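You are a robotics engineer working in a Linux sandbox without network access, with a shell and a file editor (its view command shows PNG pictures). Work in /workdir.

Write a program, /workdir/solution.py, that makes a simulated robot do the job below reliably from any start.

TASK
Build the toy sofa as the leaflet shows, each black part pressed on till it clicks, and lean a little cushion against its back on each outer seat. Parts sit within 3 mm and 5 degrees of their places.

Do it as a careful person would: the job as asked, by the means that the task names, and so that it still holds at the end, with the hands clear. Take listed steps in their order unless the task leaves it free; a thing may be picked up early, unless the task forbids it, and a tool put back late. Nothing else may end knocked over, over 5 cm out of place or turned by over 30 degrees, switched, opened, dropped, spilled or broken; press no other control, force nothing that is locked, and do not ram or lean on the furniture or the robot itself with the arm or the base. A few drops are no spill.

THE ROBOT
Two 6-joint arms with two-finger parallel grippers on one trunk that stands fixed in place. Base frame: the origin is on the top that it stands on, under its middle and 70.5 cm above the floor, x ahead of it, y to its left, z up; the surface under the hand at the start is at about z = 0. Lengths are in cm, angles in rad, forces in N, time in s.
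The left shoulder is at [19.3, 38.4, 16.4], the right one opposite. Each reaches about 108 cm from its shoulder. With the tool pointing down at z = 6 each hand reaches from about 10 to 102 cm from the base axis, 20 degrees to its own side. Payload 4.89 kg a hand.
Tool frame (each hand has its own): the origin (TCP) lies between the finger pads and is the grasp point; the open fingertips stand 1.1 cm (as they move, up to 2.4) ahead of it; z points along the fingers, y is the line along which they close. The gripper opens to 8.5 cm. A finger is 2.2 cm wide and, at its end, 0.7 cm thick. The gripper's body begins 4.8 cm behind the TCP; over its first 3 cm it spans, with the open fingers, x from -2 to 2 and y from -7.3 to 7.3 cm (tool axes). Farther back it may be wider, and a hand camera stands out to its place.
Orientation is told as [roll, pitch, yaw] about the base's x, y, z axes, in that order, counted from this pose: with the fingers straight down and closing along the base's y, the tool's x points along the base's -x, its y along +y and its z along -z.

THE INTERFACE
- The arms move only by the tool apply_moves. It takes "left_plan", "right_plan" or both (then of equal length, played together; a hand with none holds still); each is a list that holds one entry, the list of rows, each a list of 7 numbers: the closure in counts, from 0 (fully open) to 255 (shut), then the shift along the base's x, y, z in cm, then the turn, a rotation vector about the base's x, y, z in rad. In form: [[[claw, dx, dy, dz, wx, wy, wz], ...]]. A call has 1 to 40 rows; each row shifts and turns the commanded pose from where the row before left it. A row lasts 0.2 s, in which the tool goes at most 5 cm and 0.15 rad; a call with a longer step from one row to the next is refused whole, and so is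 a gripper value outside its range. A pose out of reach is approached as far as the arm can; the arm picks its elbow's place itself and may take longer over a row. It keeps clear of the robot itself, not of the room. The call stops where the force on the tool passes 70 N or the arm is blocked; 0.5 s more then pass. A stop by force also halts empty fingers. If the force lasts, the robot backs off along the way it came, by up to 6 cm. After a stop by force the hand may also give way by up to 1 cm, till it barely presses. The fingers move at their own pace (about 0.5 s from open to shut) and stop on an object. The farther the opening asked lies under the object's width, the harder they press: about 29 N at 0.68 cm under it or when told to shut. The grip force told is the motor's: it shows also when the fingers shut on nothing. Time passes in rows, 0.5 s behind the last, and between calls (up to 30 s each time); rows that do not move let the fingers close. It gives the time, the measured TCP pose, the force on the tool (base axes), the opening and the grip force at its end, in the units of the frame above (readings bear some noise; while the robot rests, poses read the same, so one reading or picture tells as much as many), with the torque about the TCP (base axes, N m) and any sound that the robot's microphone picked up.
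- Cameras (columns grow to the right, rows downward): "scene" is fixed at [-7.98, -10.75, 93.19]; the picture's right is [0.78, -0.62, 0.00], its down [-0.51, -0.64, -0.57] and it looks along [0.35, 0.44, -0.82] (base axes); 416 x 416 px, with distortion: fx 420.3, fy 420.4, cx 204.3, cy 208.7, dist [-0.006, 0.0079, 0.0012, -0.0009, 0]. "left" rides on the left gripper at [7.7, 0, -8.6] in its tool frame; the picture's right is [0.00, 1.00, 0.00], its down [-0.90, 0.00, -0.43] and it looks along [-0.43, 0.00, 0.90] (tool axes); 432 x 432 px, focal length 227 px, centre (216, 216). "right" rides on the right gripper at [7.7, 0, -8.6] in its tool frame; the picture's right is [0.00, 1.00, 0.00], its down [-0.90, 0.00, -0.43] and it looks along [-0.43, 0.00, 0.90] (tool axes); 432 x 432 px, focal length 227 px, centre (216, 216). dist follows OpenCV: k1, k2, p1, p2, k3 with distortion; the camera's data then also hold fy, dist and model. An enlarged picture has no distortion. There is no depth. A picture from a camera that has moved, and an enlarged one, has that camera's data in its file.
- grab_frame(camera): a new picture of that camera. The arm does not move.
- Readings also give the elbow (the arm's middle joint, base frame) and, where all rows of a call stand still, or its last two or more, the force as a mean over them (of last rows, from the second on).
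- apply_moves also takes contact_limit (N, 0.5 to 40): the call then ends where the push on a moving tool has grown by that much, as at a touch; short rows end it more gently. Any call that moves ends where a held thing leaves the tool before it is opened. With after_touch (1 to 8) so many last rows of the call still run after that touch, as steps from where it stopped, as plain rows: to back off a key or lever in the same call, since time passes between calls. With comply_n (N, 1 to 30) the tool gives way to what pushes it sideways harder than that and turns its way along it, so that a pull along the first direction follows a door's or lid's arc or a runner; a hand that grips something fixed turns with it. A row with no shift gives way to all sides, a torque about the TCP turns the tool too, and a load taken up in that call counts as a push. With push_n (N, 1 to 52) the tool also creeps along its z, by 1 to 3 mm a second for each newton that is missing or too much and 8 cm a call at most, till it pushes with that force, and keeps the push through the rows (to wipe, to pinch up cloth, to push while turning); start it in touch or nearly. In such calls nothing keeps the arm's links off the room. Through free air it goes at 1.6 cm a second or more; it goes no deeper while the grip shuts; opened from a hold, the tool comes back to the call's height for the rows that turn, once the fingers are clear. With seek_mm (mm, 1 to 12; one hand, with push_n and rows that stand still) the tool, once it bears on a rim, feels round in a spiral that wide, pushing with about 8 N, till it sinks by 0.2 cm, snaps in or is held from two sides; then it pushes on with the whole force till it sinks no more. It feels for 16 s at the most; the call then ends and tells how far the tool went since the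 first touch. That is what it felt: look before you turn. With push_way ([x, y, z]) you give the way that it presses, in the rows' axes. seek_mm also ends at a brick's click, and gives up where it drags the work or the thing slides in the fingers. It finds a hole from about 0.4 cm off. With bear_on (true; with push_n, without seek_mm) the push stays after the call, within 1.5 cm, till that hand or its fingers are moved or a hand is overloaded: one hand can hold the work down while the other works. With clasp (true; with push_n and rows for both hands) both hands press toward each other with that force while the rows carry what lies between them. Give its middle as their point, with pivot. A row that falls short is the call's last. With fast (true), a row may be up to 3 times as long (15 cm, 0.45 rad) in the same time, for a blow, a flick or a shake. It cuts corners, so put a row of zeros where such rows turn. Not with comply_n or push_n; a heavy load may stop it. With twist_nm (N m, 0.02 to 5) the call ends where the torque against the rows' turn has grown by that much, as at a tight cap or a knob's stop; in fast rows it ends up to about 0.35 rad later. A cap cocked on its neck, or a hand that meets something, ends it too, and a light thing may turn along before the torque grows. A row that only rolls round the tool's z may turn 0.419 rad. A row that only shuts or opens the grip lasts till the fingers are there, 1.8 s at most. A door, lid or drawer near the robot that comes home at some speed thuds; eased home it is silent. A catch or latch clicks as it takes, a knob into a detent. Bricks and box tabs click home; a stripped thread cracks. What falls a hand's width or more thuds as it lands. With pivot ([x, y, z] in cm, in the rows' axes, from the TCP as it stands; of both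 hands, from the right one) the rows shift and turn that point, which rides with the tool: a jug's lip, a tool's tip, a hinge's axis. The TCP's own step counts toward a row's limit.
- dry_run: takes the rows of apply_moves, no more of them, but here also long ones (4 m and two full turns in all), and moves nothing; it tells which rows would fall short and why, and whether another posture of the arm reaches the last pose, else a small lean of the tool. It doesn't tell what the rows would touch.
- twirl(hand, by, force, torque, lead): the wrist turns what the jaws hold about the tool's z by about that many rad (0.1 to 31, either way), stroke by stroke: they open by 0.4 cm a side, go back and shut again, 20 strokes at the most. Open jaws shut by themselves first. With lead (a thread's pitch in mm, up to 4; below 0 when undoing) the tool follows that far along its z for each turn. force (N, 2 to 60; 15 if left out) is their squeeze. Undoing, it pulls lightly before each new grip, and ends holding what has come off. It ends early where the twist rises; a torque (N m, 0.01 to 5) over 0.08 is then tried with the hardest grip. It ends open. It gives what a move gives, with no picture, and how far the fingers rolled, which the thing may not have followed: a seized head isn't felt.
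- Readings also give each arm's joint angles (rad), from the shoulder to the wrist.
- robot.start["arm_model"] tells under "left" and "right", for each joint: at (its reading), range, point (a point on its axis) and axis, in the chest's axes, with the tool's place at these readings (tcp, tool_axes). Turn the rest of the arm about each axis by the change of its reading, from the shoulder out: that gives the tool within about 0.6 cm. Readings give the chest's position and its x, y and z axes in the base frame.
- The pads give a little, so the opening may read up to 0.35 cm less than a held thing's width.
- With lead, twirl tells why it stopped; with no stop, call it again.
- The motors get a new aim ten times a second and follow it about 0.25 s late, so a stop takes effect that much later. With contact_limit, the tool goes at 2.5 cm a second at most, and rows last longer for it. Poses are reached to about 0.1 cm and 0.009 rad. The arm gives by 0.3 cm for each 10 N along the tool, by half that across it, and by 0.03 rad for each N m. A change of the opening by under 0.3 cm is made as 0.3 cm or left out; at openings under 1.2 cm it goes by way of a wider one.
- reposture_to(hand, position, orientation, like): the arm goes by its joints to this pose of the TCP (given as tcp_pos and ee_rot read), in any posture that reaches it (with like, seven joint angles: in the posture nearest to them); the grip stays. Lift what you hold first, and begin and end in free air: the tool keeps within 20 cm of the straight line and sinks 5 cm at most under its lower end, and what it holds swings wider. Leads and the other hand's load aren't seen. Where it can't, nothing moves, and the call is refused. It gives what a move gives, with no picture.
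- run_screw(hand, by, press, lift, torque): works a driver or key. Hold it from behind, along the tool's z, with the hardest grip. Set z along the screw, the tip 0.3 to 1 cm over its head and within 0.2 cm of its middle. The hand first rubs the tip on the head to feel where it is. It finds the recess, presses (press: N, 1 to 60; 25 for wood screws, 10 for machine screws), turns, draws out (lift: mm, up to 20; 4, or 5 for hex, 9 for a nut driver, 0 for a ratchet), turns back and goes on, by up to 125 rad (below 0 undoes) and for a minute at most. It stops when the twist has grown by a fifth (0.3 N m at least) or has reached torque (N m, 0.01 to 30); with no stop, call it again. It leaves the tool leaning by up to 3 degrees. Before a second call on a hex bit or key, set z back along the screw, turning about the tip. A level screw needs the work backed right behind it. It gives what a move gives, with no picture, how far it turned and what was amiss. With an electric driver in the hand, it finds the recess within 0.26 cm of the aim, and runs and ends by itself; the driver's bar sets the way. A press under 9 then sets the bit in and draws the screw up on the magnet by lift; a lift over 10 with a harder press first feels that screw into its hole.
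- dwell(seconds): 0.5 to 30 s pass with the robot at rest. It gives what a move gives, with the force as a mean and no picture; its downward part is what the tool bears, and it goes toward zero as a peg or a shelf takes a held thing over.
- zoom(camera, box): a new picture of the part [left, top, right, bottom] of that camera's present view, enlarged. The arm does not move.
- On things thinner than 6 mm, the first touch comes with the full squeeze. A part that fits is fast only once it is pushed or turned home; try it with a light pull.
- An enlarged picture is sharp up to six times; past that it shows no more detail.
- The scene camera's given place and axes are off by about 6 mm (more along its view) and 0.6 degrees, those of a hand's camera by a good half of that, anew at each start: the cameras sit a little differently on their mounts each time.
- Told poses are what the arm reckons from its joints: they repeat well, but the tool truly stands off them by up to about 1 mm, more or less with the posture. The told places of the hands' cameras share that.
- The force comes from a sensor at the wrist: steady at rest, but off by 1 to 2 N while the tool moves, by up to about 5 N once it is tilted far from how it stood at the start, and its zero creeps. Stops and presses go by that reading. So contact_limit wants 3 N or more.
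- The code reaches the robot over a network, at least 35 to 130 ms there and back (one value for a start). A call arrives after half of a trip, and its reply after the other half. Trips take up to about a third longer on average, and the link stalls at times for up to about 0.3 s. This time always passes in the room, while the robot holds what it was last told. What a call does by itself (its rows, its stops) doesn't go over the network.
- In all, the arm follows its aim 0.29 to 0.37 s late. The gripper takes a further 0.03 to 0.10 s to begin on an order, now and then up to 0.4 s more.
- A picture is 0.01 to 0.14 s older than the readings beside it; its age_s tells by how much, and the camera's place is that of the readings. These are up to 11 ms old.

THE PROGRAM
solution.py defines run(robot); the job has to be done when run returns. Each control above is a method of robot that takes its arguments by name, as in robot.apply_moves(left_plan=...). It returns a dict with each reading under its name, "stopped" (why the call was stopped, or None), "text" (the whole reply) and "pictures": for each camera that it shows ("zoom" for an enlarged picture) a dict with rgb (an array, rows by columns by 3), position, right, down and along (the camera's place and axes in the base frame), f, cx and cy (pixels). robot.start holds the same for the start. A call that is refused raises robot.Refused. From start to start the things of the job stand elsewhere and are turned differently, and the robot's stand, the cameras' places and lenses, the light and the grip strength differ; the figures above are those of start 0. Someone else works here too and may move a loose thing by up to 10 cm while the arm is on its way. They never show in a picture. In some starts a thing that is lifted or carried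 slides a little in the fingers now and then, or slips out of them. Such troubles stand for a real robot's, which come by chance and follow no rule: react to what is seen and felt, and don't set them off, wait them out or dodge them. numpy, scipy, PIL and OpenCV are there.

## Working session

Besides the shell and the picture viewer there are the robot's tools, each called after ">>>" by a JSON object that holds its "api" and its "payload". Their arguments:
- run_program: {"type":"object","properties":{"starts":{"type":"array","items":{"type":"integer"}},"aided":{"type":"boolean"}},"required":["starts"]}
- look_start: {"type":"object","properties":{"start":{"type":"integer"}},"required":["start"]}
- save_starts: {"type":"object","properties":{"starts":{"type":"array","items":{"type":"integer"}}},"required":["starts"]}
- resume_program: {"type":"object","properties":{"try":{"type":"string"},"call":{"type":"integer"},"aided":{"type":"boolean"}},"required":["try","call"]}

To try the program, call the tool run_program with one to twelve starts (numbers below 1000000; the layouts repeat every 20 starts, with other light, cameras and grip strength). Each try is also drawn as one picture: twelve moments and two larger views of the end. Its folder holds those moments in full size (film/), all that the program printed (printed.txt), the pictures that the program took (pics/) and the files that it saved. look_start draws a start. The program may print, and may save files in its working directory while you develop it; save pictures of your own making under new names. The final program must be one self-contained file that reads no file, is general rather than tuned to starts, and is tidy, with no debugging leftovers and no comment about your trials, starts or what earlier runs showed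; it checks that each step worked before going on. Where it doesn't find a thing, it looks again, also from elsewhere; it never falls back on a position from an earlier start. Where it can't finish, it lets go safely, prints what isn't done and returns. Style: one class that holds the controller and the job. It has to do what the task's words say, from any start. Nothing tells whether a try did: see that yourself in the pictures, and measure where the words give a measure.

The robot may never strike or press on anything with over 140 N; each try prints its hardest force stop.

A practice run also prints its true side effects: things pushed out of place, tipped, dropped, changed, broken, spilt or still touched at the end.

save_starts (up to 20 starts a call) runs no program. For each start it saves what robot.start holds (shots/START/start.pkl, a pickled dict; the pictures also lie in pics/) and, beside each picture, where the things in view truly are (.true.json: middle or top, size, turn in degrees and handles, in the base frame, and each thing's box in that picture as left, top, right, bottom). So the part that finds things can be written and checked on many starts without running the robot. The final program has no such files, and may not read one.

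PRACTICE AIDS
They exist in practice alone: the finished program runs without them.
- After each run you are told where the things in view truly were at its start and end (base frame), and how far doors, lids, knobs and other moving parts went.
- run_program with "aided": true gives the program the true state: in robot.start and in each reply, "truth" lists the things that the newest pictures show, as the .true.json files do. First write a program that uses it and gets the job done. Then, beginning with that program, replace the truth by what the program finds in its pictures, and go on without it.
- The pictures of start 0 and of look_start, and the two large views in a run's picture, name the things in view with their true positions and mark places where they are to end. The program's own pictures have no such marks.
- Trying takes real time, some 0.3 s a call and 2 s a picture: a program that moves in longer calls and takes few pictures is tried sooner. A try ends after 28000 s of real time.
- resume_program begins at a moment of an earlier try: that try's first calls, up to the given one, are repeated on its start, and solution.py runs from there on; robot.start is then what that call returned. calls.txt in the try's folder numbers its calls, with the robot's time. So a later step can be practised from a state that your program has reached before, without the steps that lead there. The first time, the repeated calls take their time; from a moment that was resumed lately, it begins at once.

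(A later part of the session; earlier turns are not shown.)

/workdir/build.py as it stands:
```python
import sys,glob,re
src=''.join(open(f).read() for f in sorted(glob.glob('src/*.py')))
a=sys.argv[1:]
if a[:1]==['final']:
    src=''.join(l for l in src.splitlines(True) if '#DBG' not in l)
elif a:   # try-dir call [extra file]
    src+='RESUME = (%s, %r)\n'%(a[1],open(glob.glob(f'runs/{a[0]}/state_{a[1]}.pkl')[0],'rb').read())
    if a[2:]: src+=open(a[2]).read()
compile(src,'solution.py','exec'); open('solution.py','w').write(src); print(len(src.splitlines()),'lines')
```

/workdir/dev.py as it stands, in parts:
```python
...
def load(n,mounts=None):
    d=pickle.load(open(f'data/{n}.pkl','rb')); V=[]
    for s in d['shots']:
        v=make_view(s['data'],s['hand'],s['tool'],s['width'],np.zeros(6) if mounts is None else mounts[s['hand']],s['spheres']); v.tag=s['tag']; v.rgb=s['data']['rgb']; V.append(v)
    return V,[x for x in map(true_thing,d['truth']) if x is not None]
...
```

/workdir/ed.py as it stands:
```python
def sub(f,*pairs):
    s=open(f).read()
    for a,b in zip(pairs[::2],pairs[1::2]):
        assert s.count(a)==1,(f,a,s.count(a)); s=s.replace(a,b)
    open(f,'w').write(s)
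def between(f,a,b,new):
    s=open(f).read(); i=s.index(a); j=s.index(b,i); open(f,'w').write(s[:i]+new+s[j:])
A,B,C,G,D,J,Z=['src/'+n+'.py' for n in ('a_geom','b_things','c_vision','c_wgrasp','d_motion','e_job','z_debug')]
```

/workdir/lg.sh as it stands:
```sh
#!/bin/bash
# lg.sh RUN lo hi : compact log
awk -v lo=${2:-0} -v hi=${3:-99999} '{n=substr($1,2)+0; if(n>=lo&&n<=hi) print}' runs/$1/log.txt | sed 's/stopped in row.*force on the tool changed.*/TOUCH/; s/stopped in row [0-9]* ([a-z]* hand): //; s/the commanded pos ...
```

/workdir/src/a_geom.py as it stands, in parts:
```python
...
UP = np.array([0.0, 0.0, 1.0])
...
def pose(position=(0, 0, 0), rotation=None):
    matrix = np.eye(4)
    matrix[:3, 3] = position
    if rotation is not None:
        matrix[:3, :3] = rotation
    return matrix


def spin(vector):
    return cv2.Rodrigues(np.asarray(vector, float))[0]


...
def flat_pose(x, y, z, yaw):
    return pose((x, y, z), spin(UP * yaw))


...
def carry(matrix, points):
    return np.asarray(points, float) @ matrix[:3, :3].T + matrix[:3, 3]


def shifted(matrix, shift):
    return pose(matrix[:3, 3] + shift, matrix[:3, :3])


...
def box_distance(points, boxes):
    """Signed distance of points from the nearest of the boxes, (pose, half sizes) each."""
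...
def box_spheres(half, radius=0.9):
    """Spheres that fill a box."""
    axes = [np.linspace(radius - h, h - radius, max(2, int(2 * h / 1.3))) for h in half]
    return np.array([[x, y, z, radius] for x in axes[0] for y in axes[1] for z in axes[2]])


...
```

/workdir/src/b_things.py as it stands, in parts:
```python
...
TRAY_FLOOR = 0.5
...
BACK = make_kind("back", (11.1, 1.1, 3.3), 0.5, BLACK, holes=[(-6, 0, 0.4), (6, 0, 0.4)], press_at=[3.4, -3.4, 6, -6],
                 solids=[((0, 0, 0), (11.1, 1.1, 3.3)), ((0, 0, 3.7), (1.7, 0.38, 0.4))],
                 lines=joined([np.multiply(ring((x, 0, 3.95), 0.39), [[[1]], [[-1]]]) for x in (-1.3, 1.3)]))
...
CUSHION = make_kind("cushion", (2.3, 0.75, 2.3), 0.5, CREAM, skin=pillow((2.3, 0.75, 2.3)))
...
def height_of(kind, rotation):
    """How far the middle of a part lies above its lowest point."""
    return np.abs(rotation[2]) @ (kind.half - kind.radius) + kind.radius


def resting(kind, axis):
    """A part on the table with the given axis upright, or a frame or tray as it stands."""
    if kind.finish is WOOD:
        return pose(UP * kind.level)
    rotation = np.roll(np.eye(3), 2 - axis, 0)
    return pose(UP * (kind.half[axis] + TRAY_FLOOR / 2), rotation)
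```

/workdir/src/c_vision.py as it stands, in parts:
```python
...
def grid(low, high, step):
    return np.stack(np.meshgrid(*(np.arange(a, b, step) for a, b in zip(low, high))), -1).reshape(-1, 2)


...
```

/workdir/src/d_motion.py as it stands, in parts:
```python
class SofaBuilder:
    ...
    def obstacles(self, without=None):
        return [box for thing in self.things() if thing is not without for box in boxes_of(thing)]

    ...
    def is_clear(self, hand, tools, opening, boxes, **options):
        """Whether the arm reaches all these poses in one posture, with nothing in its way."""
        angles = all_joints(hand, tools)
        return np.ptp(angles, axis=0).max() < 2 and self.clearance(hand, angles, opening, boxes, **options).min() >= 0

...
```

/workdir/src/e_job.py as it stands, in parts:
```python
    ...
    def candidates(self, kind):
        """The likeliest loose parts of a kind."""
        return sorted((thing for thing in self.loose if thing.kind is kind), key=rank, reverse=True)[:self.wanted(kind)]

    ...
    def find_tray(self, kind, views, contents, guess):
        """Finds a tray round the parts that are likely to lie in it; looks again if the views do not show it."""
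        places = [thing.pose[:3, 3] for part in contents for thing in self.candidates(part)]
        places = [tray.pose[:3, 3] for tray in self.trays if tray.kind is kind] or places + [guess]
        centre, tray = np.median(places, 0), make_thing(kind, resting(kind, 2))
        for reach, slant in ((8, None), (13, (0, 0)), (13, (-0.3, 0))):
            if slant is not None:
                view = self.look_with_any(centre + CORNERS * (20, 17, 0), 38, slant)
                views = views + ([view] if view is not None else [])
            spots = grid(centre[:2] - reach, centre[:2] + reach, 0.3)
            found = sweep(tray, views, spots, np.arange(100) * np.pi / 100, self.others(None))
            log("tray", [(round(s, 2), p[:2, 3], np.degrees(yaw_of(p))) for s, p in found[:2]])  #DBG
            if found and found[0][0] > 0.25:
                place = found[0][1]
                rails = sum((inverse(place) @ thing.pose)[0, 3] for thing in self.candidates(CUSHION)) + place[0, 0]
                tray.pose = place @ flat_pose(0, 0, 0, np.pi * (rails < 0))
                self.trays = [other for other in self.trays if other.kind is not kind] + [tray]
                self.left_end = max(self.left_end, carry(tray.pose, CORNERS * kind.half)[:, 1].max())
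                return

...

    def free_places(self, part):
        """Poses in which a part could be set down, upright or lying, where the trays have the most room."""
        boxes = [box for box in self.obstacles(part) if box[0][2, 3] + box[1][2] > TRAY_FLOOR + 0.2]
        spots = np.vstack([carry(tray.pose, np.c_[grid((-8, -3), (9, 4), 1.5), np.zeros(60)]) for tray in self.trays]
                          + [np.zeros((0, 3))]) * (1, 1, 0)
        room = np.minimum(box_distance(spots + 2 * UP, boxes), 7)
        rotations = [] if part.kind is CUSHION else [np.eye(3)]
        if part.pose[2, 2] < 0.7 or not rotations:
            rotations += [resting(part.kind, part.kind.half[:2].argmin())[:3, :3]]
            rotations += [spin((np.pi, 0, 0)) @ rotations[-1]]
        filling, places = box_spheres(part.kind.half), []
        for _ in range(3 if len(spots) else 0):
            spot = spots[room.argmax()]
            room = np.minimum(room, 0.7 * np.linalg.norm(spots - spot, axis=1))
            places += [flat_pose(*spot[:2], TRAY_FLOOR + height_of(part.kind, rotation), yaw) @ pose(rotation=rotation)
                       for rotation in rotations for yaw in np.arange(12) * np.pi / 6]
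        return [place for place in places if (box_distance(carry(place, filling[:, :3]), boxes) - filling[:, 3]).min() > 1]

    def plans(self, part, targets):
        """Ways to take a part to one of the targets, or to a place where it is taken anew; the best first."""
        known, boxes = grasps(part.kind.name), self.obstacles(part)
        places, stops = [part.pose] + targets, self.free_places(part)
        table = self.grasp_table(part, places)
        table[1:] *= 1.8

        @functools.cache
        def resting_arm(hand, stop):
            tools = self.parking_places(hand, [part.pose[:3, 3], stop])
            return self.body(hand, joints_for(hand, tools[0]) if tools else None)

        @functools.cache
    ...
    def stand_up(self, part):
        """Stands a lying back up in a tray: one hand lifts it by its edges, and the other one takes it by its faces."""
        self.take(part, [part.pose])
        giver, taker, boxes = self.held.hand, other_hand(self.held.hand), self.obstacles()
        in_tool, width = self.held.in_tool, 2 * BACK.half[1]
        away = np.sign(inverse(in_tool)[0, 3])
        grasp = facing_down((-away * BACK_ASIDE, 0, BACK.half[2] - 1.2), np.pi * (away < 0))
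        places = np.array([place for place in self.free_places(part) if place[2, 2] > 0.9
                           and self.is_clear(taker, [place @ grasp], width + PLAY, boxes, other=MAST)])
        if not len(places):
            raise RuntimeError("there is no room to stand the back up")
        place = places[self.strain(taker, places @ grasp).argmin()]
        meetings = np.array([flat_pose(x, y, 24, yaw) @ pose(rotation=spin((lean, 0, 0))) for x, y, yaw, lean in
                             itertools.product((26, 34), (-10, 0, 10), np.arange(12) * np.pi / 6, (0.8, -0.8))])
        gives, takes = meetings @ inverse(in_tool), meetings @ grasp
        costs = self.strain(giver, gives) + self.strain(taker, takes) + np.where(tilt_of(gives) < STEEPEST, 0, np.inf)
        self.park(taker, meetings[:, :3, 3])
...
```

View /workdir/runs/019_start9/film.png

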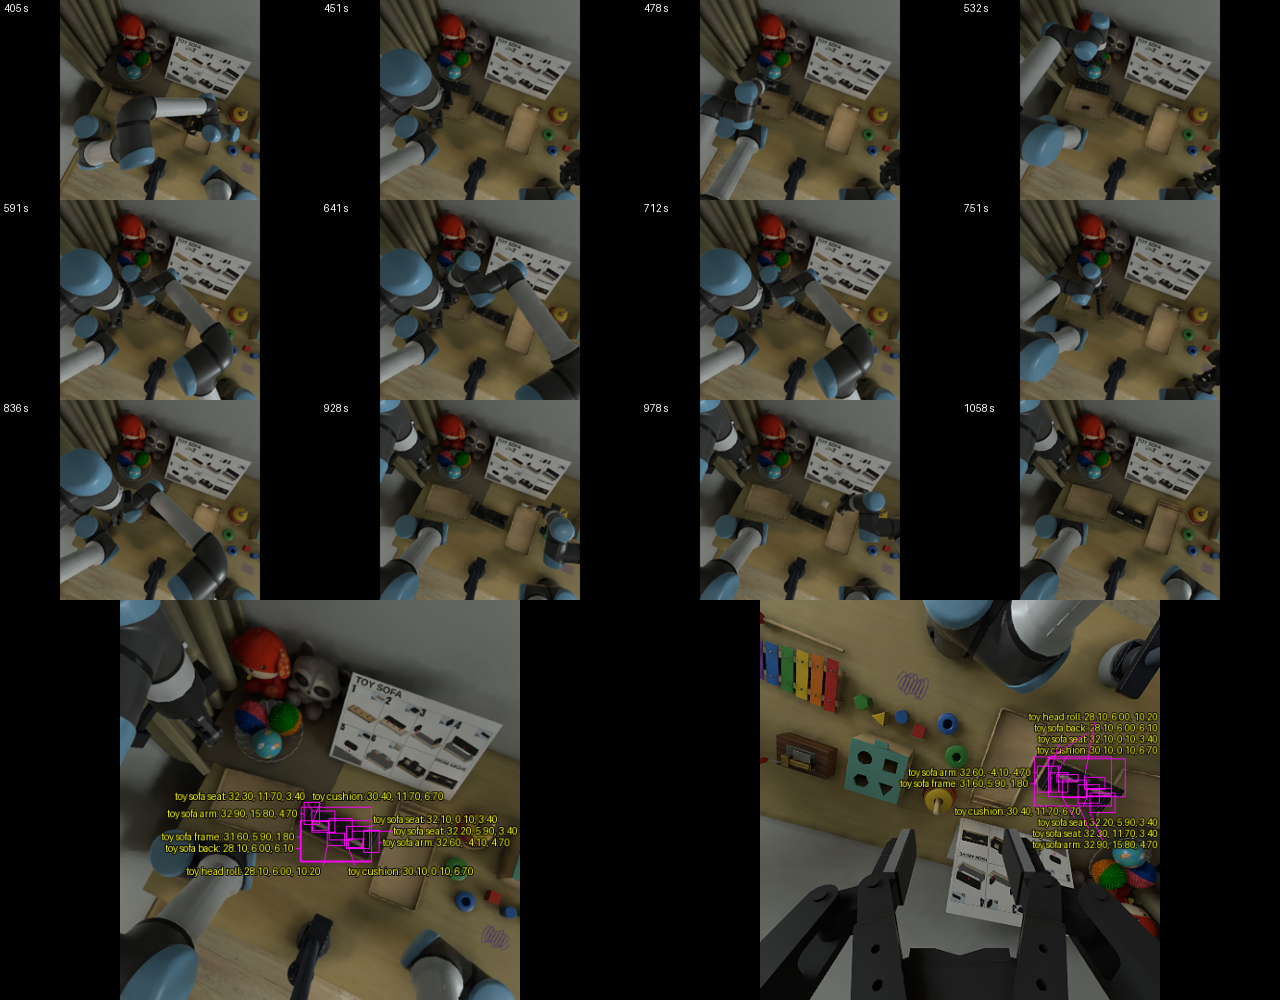

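```bash
cd /workdir && python3 - <<'E'
exec(open('ed.py').read())
between(J,'''    def free_places(self, part):''','''    def plans(self''','''    def free_places(self, part):
        """Poses in which a part could be set down, upright or lying, where the trays have the most room."""
        boxes = [box for box in self.obstacles(part) if box[0][2, 3] + box[1][2] > TRAY_FLOOR + 0.2]
        spots = np.vstack([carry(tray.pose, np.c_[grid((-8, -4.5), (9, 5), 1.5), np.zeros(84)]) for tray in self.trays]
                          + [np.zeros((0, 3))]) * (1, 1, 0)
        rotations = [] if part.kind is CUSHION else [np.eye(3)]
        if part.kind is CUSHION or part.kind is not BACK and part.pose[2, 2] < 0.7:
            rotations += [resting(part.kind, part.kind.half[:2].argmin())[:3, :3]]
            rotations += [spin((np.pi, 0, 0)) @ rotations[-1]]
        filling, places = box_spheres(part.kind.half), []
        for rotation, yaw in itertools.product(rotations, np.arange(12) * np.pi / 6) if len(spots) else ():
            place = flat_pose(0, 0, TRAY_FLOOR + height_of(part.kind, rotation), yaw) @ pose(rotation=rotation)
            gaps = (box_distance(spots[:, None] + carry(place, filling[:, :3]), boxes) - filling[:, 3]).min(1)
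            room = np.where(gaps > 1, np.minimum(box_distance(spots + 2 * UP, boxes), 7), 0)
            for _ in range(3):
                if room.max() > 0:
                    places.append(shifted(place, spots[room.argmax()]))
                    room = np.minimum(room, 0.7 * np.linalg.norm(spots - spots[room.argmax()], axis=1))
        return places

''')
sub(J,'''        places = [thing.pose[:3, 3] for part in contents for thing in self.candidates(part)]
        places = [tray.pose[:3, 3] for tray in self.trays if tray.kind is kind] or places + [guess]
''','''        before = [tray.pose[:3, 3] for tray in self.trays if tray.kind is kind]
        places = before or [thing.pose[:3, 3] for part in contents for thing in self.candidates(part)] + [guess]
''','''                place = found[0][1]
''','''                place = max(found, key=lambda entry: entry[0] + 0.15 * sum(
                    np.linalg.norm(entry[1][:3, 3] - old) < 1 for old in before))[1]
''','''if place[2, 2] > 0.9
                           and self.is_clear(taker''','''
                           if self.is_clear(taker''')
sub(J,'''self.free_places(part) 
''','''self.free_places(part)
''')
E
cat t8.py | head -30; time python3 t8.py 0 3 7 9 2>&1 | tail -50
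```

```text
exec(open('t13.py').read().split("if __name__")[0])
for n in map(int,sys.argv[1:]):
    b=offline(n); out=[]; t0=time.time(); S=surroundings(n); near=[]
    S={k:v for k,v in S.items() if 'raccoon' not in k and 'dog' not in k}
    pts=np.vstack(list(S.values())); pts=np.c_[pts,np.zeros(len(pts))]
    for name,kind,seats in STEPS_:
        part=b.candidates(kind)[0]; s=name[0]+kind.name[:2]+':'
        for leg in range(4):
            targets=[b.frame.pose@x for x in seats]; b.slack=0; p=next(b.plans(part,targets),None)
            if p is None: b.slack=1.2; s+='SLACK'; p=next(b.plans(part,targets),None)
            if p is None: s+='NONE'; seat=seats[0]; break
            s+='%s%.0f/%.0f'%(p.hand[0].upper(),np.degrees(tilt_of(part.pose@p.grasp)),np.degrees(tilt_of(p.target@p.grasp)))
            tools=np.array([backed(p.onward[0],HOVER)]+p.onward); t,arm=arm_shape(p.hand,all_joints(p.hand,tools))
            g=min(sphere_gap(np.vstack([a[3:],h]),pts) for a,h in zip(arm,moved_spheres(t,hand_spheres(p.width+PLAY))))
            s+='[%d]'%len(tools)
            if g<1.5: s+='!%.1f'%g
            k=[i for i,t in enumerate(targets) if t is p.target]
            if k: seat=seats[k[0]]; break
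            part.pose=p.target
        b.loose=[t for t in b.loose if t is not part]; b.frame.riders.append((part,seat)); out.append(s); b.mark_zone()
    print(n,'%.0fs'%(time.time()-t0),*out,flush=True)
0 14s lse:R0/0[25] rse:R0/0[17] mse:R0/0[17] lar:L0/0[36]L30/60[36] rar:R0/0[28]R45/45[31] bba:L0/0[19] hhe:L0/0[22] lcu:R15/1[20] rcu:R15/1[20]
3 11s lse:L0/0[24] rse:L0/0[21] mse:L0/0[16] lar:L0/0[20]L45/45[28] rar:L0/0[37]R45/45[38] bba:R0/0[17] hhe:R0/0[20] lcu:L15/1[15] rcu:L15/1[20]
7 9s lse:L0/0[22] rse:R0/0[18] mse:L0/0[18] lar:L0/0[25] rar:L15/15[32]L45/45[32] bba:L0/0[19] hhe:L15/15[16] lcu:L15/1[22] rcu:R30/16[22]
9 11s lse:L0/0[24] rse:L0/0[20] mse:R0/0[22] lar:R15/15[26]R60/30[39] rar:R0/0[27]L45/45[28] bba:R0/0[18] hhe:R0/0[16] lcu:R15/1[34] rcu:L15/1[34]
real	0m45.754s
user	0m53.602s
sys	0m1.085s
```

```bash
cd /workdir && python3 build.py && rm -rf src_bak3 && cp -r src src_bak3
```

```text
1785 lines
```

>>> {"api": "run_program", "payload": {"starts": [7,8,4,11,12,13]}}

```text
start 7: the program ran to its end; ended at 552 s after 314 calls; force stops 0; side effects: none; picture: runs/020_start7/film.png
truly, at the start (base frame, cm): toy sofa frame middle [32.1, 42.7, 1.8], turned 2.0 degrees; toy cushion middle [41.3, 24.8, 2.8], turned -85.0 degrees; toy cushion middle [42.0, 17.4, 2.8], turned -85.0 degrees; toy sofa seat middle [17.8, 17.5, 1.5], turned -81.0 degrees; toy sofa seat middle [26.2, 21.1, 1.5], turned -84.0 degrees; toy sofa seat middle [35.1, 19.1, 1.5], turned -87.0 degrees; toy sofa arm middle [19.6, 80.6, 2.8], turned -79.0 degrees; toy sofa arm middle [9.4, 58.4, 1.1], turned 156.0 degrees; toy sofa back middle [28.6, 72.6, 4.2], turned -87.0 degrees; toy head roll middle [22.2, 71.7, 1.7], turned 45.0 degrees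; yellow stacking ring middle [45.0, 2.5, 6.1], turned -90.0 degrees; orange stacking ring middle [45.0, 2.5, 4.3], turned -90.0 degrees; red stacking ring middle [45.0, 2.5, 2.5], turned -90.0 degrees; ring stacker middle [45.0, 2.5, 7.2], turned -90.0 degrees; shape sorter lid middle [41.3, -16.5, 8.9], turned to -0.0 degrees (shut 0.0, open 115.0); pink and blue spiky ball middle [48.5, 81.9, 5.9], turned 13.0 degrees
truly, at the end (base frame, cm): toy sofa frame middle [32.4, 42.1, 1.8], turned 0.0 degrees; toy cushion middle [38.1, 43.6, 6.7], turned 0.0 degrees; toy cushion middle [26.6, 43.5, 6.7], turned 0.0 degrees; toy sofa seat middle [32.4, 41.5, 3.4], turned 180.0 degrees; toy sofa seat middle [38.2, 41.5, 3.4], turned 0.0 degrees; toy sofa seat middle [26.6, 41.5, 3.4], turned 0.0 degrees; toy sofa arm middle [42.3, 41.0, 4.7], turned -180.0 degrees; toy sofa arm middle [22.4, 41.0, 4.7], turned 0.0 degrees; toy sofa back middle [32.4, 45.6, 6.1], turned 0.0 degrees; toy head roll middle [32.4, 45.6, 10.2], turned 1.0 degrees
truly, parts that move: shape sorter lid turns from 0 (shut) to 115 (open) degrees: -0 at the start, -0 to -0 on the way, -0 at the end; left birch drawer slides from 0 (shut) to 304 (open) mm: 0 at the start, 0 to 0 on the way, 0 at the end; top grey drawer slides from 0 (shut) to 296 (open) mm: 0 at the start, 0 to 0 on the way, 0 at the end; middle grey drawer slides from 0 (shut) to 296 (open) mm: 0 at the start, 0 to 0 on the way, 0 at the end
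The sofa is built.

start 8: the program ran to its end; ended at 658 s after 354 calls; force stops 0; side effects: none; picture: runs/020_start8/film.png
truly, at the start (base frame, cm): toy sofa frame middle [27.4, 0.4, 1.8], turned -162.0 degrees; toy cushion middle [42.5, -18.5, 2.8], turned -90.0 degrees; toy cushion middle [42.5, -25.9, 2.8], turned -90.0 degrees; toy sofa seat middle [18.4, -23.6, 1.5], turned -86.0 degrees; toy sofa seat middle [27.1, -20.8, 1.5], turned -89.0 degrees; toy sofa seat middle [35.8, -23.6, 1.5], turned -92.0 degrees; toy sofa arm middle [24.9, 38.4, 1.6], turned 157.0 degrees; toy sofa arm middle [-1.8, 12.4, 1.1], turned -19.0 degrees; toy sofa back middle [30.5, 29.5, 4.2], turned -87.0 degrees; toy head roll middle [21.5, 29.1, 1.7], turned -73.0 degrees; red plush dog middle [66.7, 45.6, 10.3]; grey plush raccoon middle [66.9, 27.6, 9.0]; green and orange spiky ball middle [52.9, 31.9, 5.9], turned 11.0 degrees; toy sofa leaflet middle [60.8, -7.2, 13.3], turned -91.0 degrees; pink and blue spiky ball middle [48.5, 41.9, 5.9], turned 13.0 degrees; teal fish ball middle [42.8, 33.4, 5.2], turned -90.0 degrees
truly, at the end (base frame, cm): toy sofa frame middle [26.9, 0.6, 1.8], turned -164.0 degrees; toy cushion middle [21.7, -2.3, 6.7], turned -164.0 degrees; toy cushion middle [32.8, 0.8, 6.7], turned -165.0 degrees; toy sofa seat middle [26.7, 1.2, 3.4], turned -74.0 degrees; toy sofa seat middle [21.1, -0.4, 3.4], turned -75.0 degrees; toy sofa seat middle [32.3, 2.8, 3.4], turned -165.0 degrees; toy sofa arm middle [36.2, 4.4, 4.7], turned -164.0 degrees; toy sofa arm middle [17.0, -1.0, 4.7], turned 16.0 degrees; toy sofa back middle [27.8, -2.7, 6.1], turned -164.0 degrees; toy head roll middle [27.8, -2.7, 10.2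], turned 16.0 degrees
Trying the left seat anew: the fingers did not close on the seat as planned.
The sofa is built.

start 4: the program ran to its end; ended at 586 s after 353 calls; force stops 0; side effects: none; picture: runs/020_start4/film.png
truly, at the start (base frame, cm): toy sofa frame middle [37.0, -1.6, 1.8], turned -151.0 degrees; toy cushion middle [47.1, -17.4, 2.8], turned -89.0 degrees; toy cushion middle [47.2, -24.8, 2.8], turned -89.0 degrees; toy sofa seat middle [23.1, -22.8, 1.5], turned -85.0 degrees; toy sofa seat middle [31.8, -19.9, 1.5], turned -88.0 degrees; toy sofa seat middle [40.5, -22.6, 1.5], turned -91.0 degrees; toy sofa arm middle [22.3, 29.5, 1.6], turned 178.0 degrees; toy sofa arm middle [26.7, 16.9, 2.8], turned -87.0 degrees; toy sofa back middle [33.2, 27.1, 4.2], turned -77.0 degrees; toy head roll middle [27.9, 24.1, 1.7], turned -5.0 degrees; yellow stacking ring middle [50.0, -37.5, 6.1], turned -90.0 degrees; grey plush raccoon middle [71.9, 27.6, 9.0]; green and orange spiky ball middle [57.9, 31.9, 5.9], turned 11.0 degrees; toy sofa leaflet middle [65.2, -7.8, 13.3], turned -90.0 degrees; orange stacking ring middle [50.0, -37.5, 4.3], turned -90.0 degrees; teal fish ball middle [47.8, 33.4, 5.2], turned -90.0 degrees
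truly, at the end (base frame, cm): toy sofa frame middle [37.1, -1.4, 1.8], turned -151.0 degrees; toy cushion middle [32.7, -5.5, 6.7], turned -151.0 degrees; toy cushion middle [42.8, 0.1, 6.7], turned -151.0 degrees; toy sofa seat middle [36.8, -0.9, 3.4], turned -61.0 degrees; toy sofa seat middle [41.9, 1.9, 3.4], turned -61.0 degrees; toy sofa seat middle [31.7, -3.7, 3.4], turned 28.0 degrees; toy sofa arm middle [27.8, -5.3, 4.7], turned 29.0 degrees; toy sofa arm middle [45.3, 4.3, 4.7], turned 29.0 degrees; toy sofa back middle [38.8, -4.5, 6.1], turned -151.0 degrees; toy head roll middle [38.8, -4.5, 10.2], turned 29.0 degrees
truly, parts that move: left birch drawer slides from 0 (shut) to 304 (open) mm: 0 at the start, 0 to 0 on the way, 0 at the end; top grey drawer slides from 0 (shut) to 296 (open) mm: 0 at the start, 0 to 0 on the way, 0 at the end
Trying the right seat anew: the seat is no longer where it was.
The sofa is built.

start 11: the program ran to its end; ended at 597 s after 366 calls; force stops 0; side effects: none; picture: runs/020_start11/film.png
truly, at the start (base frame, cm): toy sofa frame middle [35.4, 2.6, 1.8], turned -14.0 degrees; toy cushion middle [48.1, -13.5, 2.8], turned -94.0 degrees; toy cushion middle [47.6, -20.8, 2.8], turned -94.0 degrees; toy sofa seat middle [24.0, -19.0, 1.5], turned -162.0 degrees; toy sofa seat middle [32.5, -14.7, 1.5], turned -93.0 degrees; toy sofa seat middle [41.1, -19.5, 1.5], turned -156.0 degrees; toy sofa arm middle [28.0, 43.7, 1.6], turned 140.0 degrees; toy sofa arm middle [26.7, 15.0, 1.1], turned -86.0 degrees; toy sofa back middle [33.1, 36.1, 4.2], turned -96.0 degrees; toy head roll middle [25.7, 36.4, 1.7], turned -3.0 degrees; toy sofa leaflet middle [64.0, -1.2, 13.3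], turned -89.0 degrees; pink and blue spiky ball middle [53.6, 46.9, 5.9], turned 13.0 degrees; green and orange spiky ball middle [57.9, 36.9, 5.9], turned 11.0 degrees; teal fish ball middle [47.8, 38.4, 5.2], turned -90.0 degrees; red plush dog middle [71.7, 50.6, 10.3]; clear scalloped dish middle [53.1, 40.8, 1.5], turned -90.0 degrees
truly, at the end (base frame, cm): toy sofa frame middle [35.3, 2.5, 1.8], turned -15.0 degrees; toy cushion middle [41.1, 2.5, 6.7], turned -14.0 degrees; toy cushion middle [30.0, 5.4, 6.7], turned -14.0 degrees; toy sofa seat middle [35.1, 2.0, 3.4], turned -104.0 degrees; toy sofa seat middle [29.5, 3.4, 3.4], turned -105.0 degrees; toy sofa seat middle [40.7, 0.5, 3.4], turned -14.0 degrees; toy sofa arm middle [44.6, -1.0, 4.7], turned 166.0 degrees; toy sofa arm middle [25.4, 4.0, 4.7], turned 166.0 degrees; toy sofa back middle [36.1, 5.9, 6.1], turned -15.0 degrees; toy head roll middle [36.1, 5.9, 10.2], turned 166.0 degrees
The sofa is built.

start 12: the program ran to its end; ended at 569 s after 349 calls; force stops 0; side effects: none; picture: runs/020_start12/film.png
truly, at the start (base frame, cm): toy sofa frame middle [35.7, 26.4, 1.8], turned -9.0 degrees; toy cushion middle [47.0, 7.2, 2.8], turned -90.0 degrees; toy cushion middle [47.0, -0.2, 2.8], turned -90.0 degrees; toy sofa seat middle [22.9, 2.1, 1.5], turned -86.0 degrees; toy sofa seat middle [31.6, 4.9, 1.5], turned -89.0 degrees; toy sofa seat middle [40.3, 2.1, 1.5], turned -92.0 degrees; toy sofa arm middle [23.2, 68.8, 1.1], turned -93.0 degrees; toy sofa arm middle [18.9, 33.4, 1.1], turned -94.0 degrees; toy sofa back middle [33.0, 51.9, 4.2], turned -87.0 degrees; toy head roll middle [25.2, 55.0, 1.7], turned 95.0 degrees; tray of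 sofa seats middle [34.5, 3.5, 0.8], turned -90.0 degrees; yellow stacking ring middle [50.0, -12.5, 6.1], turned -90.0 degrees; orange stacking ring middle [50.0, -12.5, 4.3], turned -90.0 degrees; green stacking ring middle [36.5, -11.5, 0.9], turned -90.0 degrees; red stacking ring middle [50.0, -12.5, 2.5], turned -90.0 degrees; ring stacker middle [50.0, -12.5, 7.2], turned -90.0 degrees
truly, at the end (base frame, cm): toy sofa frame middle [35.7, 26.4, 1.8], turned -9.0 degrees; toy cushion middle [41.5, 27.0, 6.7], turned -9.0 degrees; toy cushion middle [30.1, 28.7, 6.7], turned -9.0 degrees; toy sofa seat middle [35.6, 25.8, 3.4], turned -99.0 degrees; toy sofa seat middle [29.9, 26.7, 3.4], turned -9.0 degrees; toy sofa seat middle [41.3, 24.9, 3.4], turned -9.0 degrees; toy sofa arm middle [45.4, 23.8, 4.7], turned 171.0 degrees; toy sofa arm middle [25.7, 26.9, 4.7], turned -9.0 degrees; toy sofa back middle [36.3, 29.9, 6.1], turned 171.0 degrees; toy head roll middle [36.3, 29.9, 10.2], turned -9.0 degrees
truly, parts that move: shape sorter lid turns from 0 (shut) to 115 (open) degrees: -0 at the start, -0 to -0 on the way, -0 at the end; left birch drawer slides from 0 (shut) to 304 (open) mm: 0 at the start, 0 to 0 on the way, 0 at the end; top grey drawer slides from 0 (shut) to 296 (open) mm: 0 at the start, 0 to 0 on the way, 0 at the end; middle grey drawer slides from 0 (shut) to 296 (open) mm: 0 at the start, 0 to 0 on the way, 0 at the end
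Trying the right seat anew: the fingers touched something before they were round the seat.
The sofa is built.

start 13: the program ran to its end; ended at 610 s after 358 calls; force stops 0; side effects: none; picture: runs/020_start13/film.png
truly, at the start (base frame, cm): toy sofa frame middle [34.9, 5.7, 1.8], turned 8.0 degrees; toy cushion middle [46.9, -8.5, 2.8], turned -82.0 degrees; toy cushion middle [48.0, -15.8, 2.8], turned -82.0 degrees; toy sofa seat middle [23.8, -17.1, 1.5], turned -78.0 degrees; toy sofa seat middle [32.0, -13.0, 1.5], turned -81.0 degrees; toy sofa seat middle [41.0, -14.5, 1.5], turned -84.0 degrees; toy sofa arm middle [29.5, 39.4, 1.6], turned -56.0 degrees; toy sofa arm middle [23.8, 25.5, 1.6], turned -16.0 degrees; toy sofa back middle [34.8, 32.6, 4.2], turned -94.0 degrees; toy head roll middle [28.0, 31.9, 1.7], turned 6.0 degrees; toy sofa leaflet middle [65.7, -2.5, 13.3], turned -87.0 degrees; green and orange spiky ball middle [57.9, 36.9, 5.9], turned 11.0 degrees; grey plush raccoon middle [72.0, 32.6, 9.0]; pink and blue spiky ball middle [53.6, 46.9, 5.9], turned 13.0 degrees; red plush dog middle [71.7, 50.6, 10.3]; teal fish ball middle [47.8, 38.4, 5.2], turned -90.0 degrees
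truly, at the end (base frame, cm): toy sofa frame middle [35.0, 5.6, 1.8], turned 8.0 degrees; toy cushion middle [40.4, 7.8, 6.7], turned 8.0 degrees; toy cushion middle [29.0, 6.1, 6.7], turned 8.0 degrees; toy sofa seat middle [35.1, 5.0, 3.4], turned -82.0 degrees; toy sofa seat middle [29.4, 4.2, 3.4], turned -82.0 degrees; toy sofa seat middle [40.9, 5.8, 3.4], turned 8.0 degrees; toy sofa arm middle [45.0, 5.9, 4.7], turned -172.0 degrees; toy sofa arm middle [25.3, 3.1, 4.7], turned 8.0 degrees; toy sofa back middle [34.5, 9.0, 6.1], turned 8.0 degrees; toy head roll middle [34.5, 9.0, 10.2], turned 8.0 degrees
Trying the middle seat anew: the left hand was stopped on its way: stopped in row 10 (left hand): the held thing left the tool; the commanded pose is now the measured one.
The sofa is built.
```

```bash
cd /workdir; for s in 7 8 4 11 12 13; do echo "--- $s"; grep -n '!!\|MISHAP\|no route\|no look\|dry \|search for\|propped\|press\|cushion 4\|cushion [0-9]' runs/020_start$s/log.txt | cut -c1-170; done
```

```text
--- 7
56:[127 258s] press touch 0.14
58:[128 259s] press 15 0.0 [-1.5, -3.7, 14.6] snap
74:[163 316s] propped 0.93 0.93 [ 9.37 58.39  1.01] 1.031
76:[164 316s] dry left [19.41 18.48  3.18] left hand would fall short: row 7 (row 7: the arm would meet the robot's body; short by 0.7 cm and 0.017 rad; another posture o
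77:[165 316s] dry left [29.44 19.47  3.18] left hand would fall short: row 8 (row 8: the arm would meet the robot's body; short by 0.8 cm and 0.017 rad; another posture o
109:[229 420s] no route left [ 6.88 75.77 17.41]
132:[282 496s] cushion 44.0 1.0 [5.72 1.41 5.05] lean 19.656 0.149 5.474
145:[312 546s] cushion 44.0 1.0 [5.68 1.33 5.04] lean 18.437 0.128 4.121
146:[312 546s] cushion 44.0 1.0 [-5.74  1.34  5.04] lean 18.545 0.078 4.263
--- 8
18:[53 103s] search for ['arm'] [ 4.29 26.2   2.  ]
26:[69 162s] MISHAP the fingers did not close on the seat as planned 
30:[82 181s] propped 0.96 0.97 [ 27.26 -25.13   1.53] 0.144
67:[148 277s] no route left [-8.25 10.59 16.12]
69:[151 283s] no route left [-10.23  12.42  20.28]
70:[151 283s] no route left [-9.36 10.42 19.17]
71:[154 292s] no route left [ 2.62 11.21 22.89]
72:[154 292s] no route left [ 4.79  8.56 19.17]
74:[161 324s] dry right [18.74 -1.16  5.99] right hand would fall short: row 11 (row 11: the arm would meet the robot's body; short by 0.5 cm and 0.0 rad; another posture
143:[318 603s] cushion 44.0 1.0 [5.78 1.44 5.04] lean 17.111 0.149 2.811
156:[350 651s] cushion 44.0 1.0 [5.77 1.45 5.05] lean 17.588 0.156 3.277
157:[350 651s] cushion 44.0 1.0 [-5.75  1.45  5.05] lean 18.223 0.166 3.909
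--- 4
36:[86 178s] MISHAP the seat is no longer where it was 
40:[99 198s] propped 0.97 0.97 [ 29.21 -18.05   1.51] 0.408
145:[319 537s] cushion 44.0 1.0 [5.73 1.39 5.04] lean 18.055 0.121 3.843
158:[349 579s] cushion 44.0 1.0 [5.72 1.41 5.04] lean 18.665 0.141 4.355
159:[349 579s] cushion 44.0 1.0 [-5.67  1.38  5.04] lean 18.061 0.157 3.765
--- 11
47:[113 208s] propped 0.88 0.9 [ 24.01 -19.08   1.44] 0.456
61:[144 257s] propped 0.96 0.96 [27.93 43.68  1.45] 2.256
147:[334 558s] cushion 44.0 1.0 [5.63 1.42 5.04] lean 17.11 0.213 2.793
160:[364 593s] cushion 44.0 1.0 [5.59 1.43 5.04] lean 17.071 0.254 2.749
161:[364 593s] cushion 44.0 1.0 [-5.83  1.42  5.04] lean 17.271 0.135 2.976
--- 12
1:[2 3s] no route left [30. 35. 38.]
37:[88 178s] MISHAP the fingers touched something before they were round the seat 
41:[103 199s] propped 0.99 0.99 [29.77  1.03  1.43] 0.519
68:[163 283s] dry left [37.09  3.63  2.84] left hand would fall short: row 3 (row 3: the arm would meet the robot's body; short by 0.8 cm and 0.0 rad; another posture of 
116:[268 456s] dry left [36.26 29.88 11.87] left hand would fall short: row 15 (row 15: the arm would meet the robot's body; short by 1.5 cm and 0.0 rad; another posture 
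117:[269 456s] dry left [36.26 29.88 11.87] left hand would fall short: row 13 (row 13: the arm would meet the robot's body; short by 1.4 cm and 0.052 rad; another postur
140:[319 529s] cushion 44.0 0.977 [5.59 1.45 5.04] lean 17.634 0.258 3.349
153:[347 564s] cushion 44.0 0.977 [5.61 1.44 5.04] lean 17.575 0.24 3.332
154:[347 564s] cushion 44.0 1.0 [-5.85  1.39  5.04] lean 17.672 0.107 3.35
--- 13
50:[114 224s] MISHAP the left hand was stopped on its way: stopped in row 10 (left hand): the held thing left the tool; the commanded pose is now the measured one 
52:[114 224s] search for ['seat'] [35.   -9.48  2.  ]
55:[126 243s] propped 0.92 0.91 [ 30.74 -11.7    1.3 ] 3.607
89:[202 366s] propped 0.97 0.97 [23.84 25.36  1.47] 0.386
147:[326 565s] cushion 44.0 1.0 [5.63 1.39 5.04] lean 17.887 0.193 3.61
160:[354 602s] cushion 44.0 1.0 [5.62 1.38 5.04] lean 17.96 0.204 3.664
161:[354 602s] cushion 44.0 1.0 [-5.88  1.37  5.04] lean 17.823 0.107 3.506
```

```bash
cd /workdir && ./lg.sh 020_start12 290 350 200; ./lg.sh 020_start12 60 104 200; ls start0/pics shots/0/pics 2>/dev/null; python3 -c "
import json,glob
d=json.load(open(glob.glob('shots/*/pics/*scene*.true.json')[0])); print(type(d)); 
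for t in (d if isinstance(d,list) else d.get('things',[])):
    if 'sofa' in t['name'] or 'cush' in t['name']: print(t)
" | cut -c1-330 | head -8
```

```text
[292 491s] stock [47.07 7.05] cu2(47.1,7.2,2.8)0.93 cu2(47.1,-0.4,2.8)0.87
[292 491s] inspected cushion [47.05 7.21 2.8 ] top [0. 0. 1.] x [-0.01 -1. 0. ] proof 0.0 score 0.931
[296 502s] plan right cost 3.983 width 4.6 grasp [ 0. -1.22 2.62] [ 0. 0.26 -0.97] tilts 0.262 0.012 to [41.61 26.75 6.63]
[297 502s] hover 44.0 0.727 [-0.05 0.12 -0.01] 0.487
[300 508s] gripped 4.58 32.7 [2.7, -1.4, 0.7] [ 0. 0.03 -0.02]
[304 514s] check frame 309.0 0.94 [-0. 0.08 -0.01] 0.222 [0.03 0.02 0. ]
[305 514s] in hand 30.0 0.9 0.93 [-0.07 0.05 -0. ] 0.194 4.58
[308 516s] in hand 29.0 0.93 0.97 [-0.07 0.03 0. ] 0.172 4.58
[309 516s] check frame 205.0 0.98 [-0.05 0. -0.01] 0.092 [0.02 0.02 0. ]
[311 521s] lowered [-0.08 0.02 0.1 ] [0.2, -0.6, 1.1] TOUCH
[316 526s] check frame 350.8 0.91 [ 0.07 0.02 -0.01] 0.125 [0.03 0.02 0. ]
[319 529s] cushion 44.0 0.977 [5.59 1.45 5.04] lean 17.634 0.258 3.349
[319 529s] ===== right cushion
[322 532s] stock [47.06 -0.37] cu2(47.0,-0.1,2.8)0.98
[322 532s] inspected cushion [47.03 -0.12 2.8 ] top [ 0. -0. 1.] x [-0. -1. -0.] proof 0.0 score 0.983
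[324 536s] plan right cost 3.806 width 4.6 grasp [ 0. -1.22 2.62] [ 0. 0.26 -0.97] tilts 0.262 0.012 to [30.17 28.65 6.63]
[325 536s] hover 44.0 0.727 [-0.04 0.03 -0.01] 0.31
[328 542s] gripped 4.58 32.9 [2.1, -1.1, 1.0] [ 0.07 0.09 -0. ]
[332 548s] check frame 325.6 0.92 [-0. -0.01 -0.01] 0.055 [0.03 0.02 0. ]
[333 548s] in hand 30.0 0.87 0.9 [-0.07 0.04 -0.07] 0.182 4.58
[336 551s] in hand 29.0 0.93 0.93 [-0.06 0.02 -0.05] 0.202 4.58
[337 551s] check frame 246.6 0.91 [-0.02 0.02 -0. ] 0.089 [0.02 0.02 0. ]
[339 556s] lowered [ 0.02 -0.07 0.13] [-0.2, -0.6, 2.1] TOUCH
[344 561s] check frame 358.0 0.93 [ 0.01 -0.04 -0.01] 0.088 [0.03 0.02 0. ]
[347 564s] cushion 44.0 0.977 [5.61 1.44 5.04] lean 17.575 0.24 3.332
[347 564s] cushion 44.0 1.0 [-5.85 1.39 5.04] lean 17.672 0.107 3.35
[347 564s] RESULT built
[349 569s] end; cpu 64.122 pics 87
[62 145s] gripped 5.6 33.0 [-0.3, 0.1, 1.1] [-0.01 -0.02 -0.01]
[66 150s] check frame 218.0 0.87 [-0.03 0.06 -0. ] 0.286 [0.03 0.02 0. ]
[67 150s] in hand 40.6 0.94 0.98 [-0.05 0.02 -0.02] 0.1 5.6
[70 153s] in hand 40.8 0.99 1.0 [-0.08 0.03 -0.04] 0.13 5.6
[71 153s] check frame 97.0 0.99 [-0.04 0.01 -0. ] 0.035 [0.04 0.03 0. ]
[73 157s] lowered [0.01 0.04 0.91] [0.1, -0.3, 1.2] TOUCH
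[74 160s] > it sank and bears again, or is held from two sides; snap 
[74 160s] seek [-0.01 -0.01 -0.02] [' [-0.03, -0.04, -0.91]']
[76 164s] ===== right seat
[81 169s] stock [31.66 4.78] se2(31.6,5.0,1.5)1.00 ba2(32.9,51.8,3.8)0.85 cu2(47.1,7.0,2.8)0.92 cu2(47.1,-0.4,2.8)0.87 se2(22.9,2.0,1.5)0.85 ar0(23.1,68.5,1.6)0.84 he2(25.1,54.9,1.7)0.86 ar0(19.2,33.0
[81 169s] inspected seat [31.64 4.96 1.49] top [-0. 0. 1.] x [-1. -0.02 -0. ] proof 0.74 score 0.996
[85 174s] plan right cost 2.103 width 5.6 grasp [0. 0.5 1.26] [ 0. -0. -1.] tilts 0.0 0.0 to [29.82 26.76 3.4 ]
[86 174s] hover 74.4 0.997 [-0.03 0.02 -0.01] 0.061
[88 178s] MISHAP the fingers touched something before they were round the seat 
[89 180s] ===== right seat
[94 185s] stock [31.64 4.96] ba2(32.9,51.8,3.8)0.85 se2(29.8,1.0,1.5)0.92 cu2(47.1,7.0,2.8)0.92 cu2(47.1,-0.4,2.8)0.87 se2(22.9,2.0,1.5)0.85 ar0(23.1,68.5,1.6)0.84 he2(25.1,54.9,1.7)0.86 ar0(19.2,33.0
[97 187s] stock [29.8 1.04] ba2(32.9,51.8,3.8)0.85 se2(29.8,1.0,1.5)0.96 cu2(47.1,7.0,2.8)0.92 cu2(47.1,-0.4,2.8)0.87 se2(22.9,2.0,1.5)0.85 ar0(23.1,68.5,1.6)0.84 he2(25.1,54.9,1.7)0.86 ar0(19.2,33.0,
[103 199s] propped 0.99 0.99 [29.77 1.03 1.43] 0.519
[103 199s] inspected seat [29.77 1.03 1.46] top [-0. -0. 1.] x [-1. -0.04 -0. ] proof 2.274 score 0.961
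shots/0/pics:
000_left.json
000_left.png
000_left.true.json
000_right.json
000_right.png
000_right.true.json
000_scene.json
000_scene.png
000_scene.true.json

start0/pics:
000_left.json
000_left.png
000_right.json
000_right.png
000_scene.json
000_scene.png
<class 'dict'>
{'name': 'toy sofa frame', 'centre': [30.8, -0.3, 1.8], 'size': [22.2, 9.4, 3.5], 'yaw': -90.0, 'tilt': 0, 'foot_top_z': [0.0, 3.5], 'box': [165, 204, 210, 252]}
{'name': 'toy cushion', 'centre': [43.4, -18.0, 2.8], 'size': [4.6, 4.6, 1.5], 'yaw': -91.0, 'tilt': 90, 'foot_top_z': [0.5, 5.1], 'box': [238, 238, 246, 259]}
{'name': 'toy cushion', 'centre': [43.3, -25.4, 2.8], 'size': [4.6, 4.6, 1.5], 'yaw': -91.0, 'tilt': 90, 'foot_top_z': [0.5, 5.1], 'box': [248, 254, 257, 276]}
{'name': 'toy sofa seat', 'centre': [20.6, -24.9, 1.5], 'size': [5.6, 5.6, 2.0], 'yaw': 91.0, 'tilt': 0, 'foot_top_z': [0.5, 2.5], 'box': [164, 276, 189, 300]}
{'name': 'toy sofa seat', 'centre': [27.9, -20.1, 1.5], 'size': [5.6, 5.6, 2.0], 'yaw': -90.0, 'tilt': 0, 'foot_top_z': [0.5, 2.5], 'box': [184, 258, 208, 280]}
{'name': 'toy sofa seat', 'centre': [37.3, -24.9, 1.5], 'size': [5.6, 5.6, 2.0], 'yaw': -80.0, 'tilt': 0, 'foot_top_z': [0.5, 2.5], 'box': [220, 262, 246, 284]}
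{'name': 'toy sofa back', 'centre': [29.1, 31.0, 4.2], 'size': [22.2, 2.2, 7.4], 'yaw': -93.0, 'tilt': 0, 'foot_top_z': [0.5, 7.9], 'box': [153, 158, 168, 198]}
```

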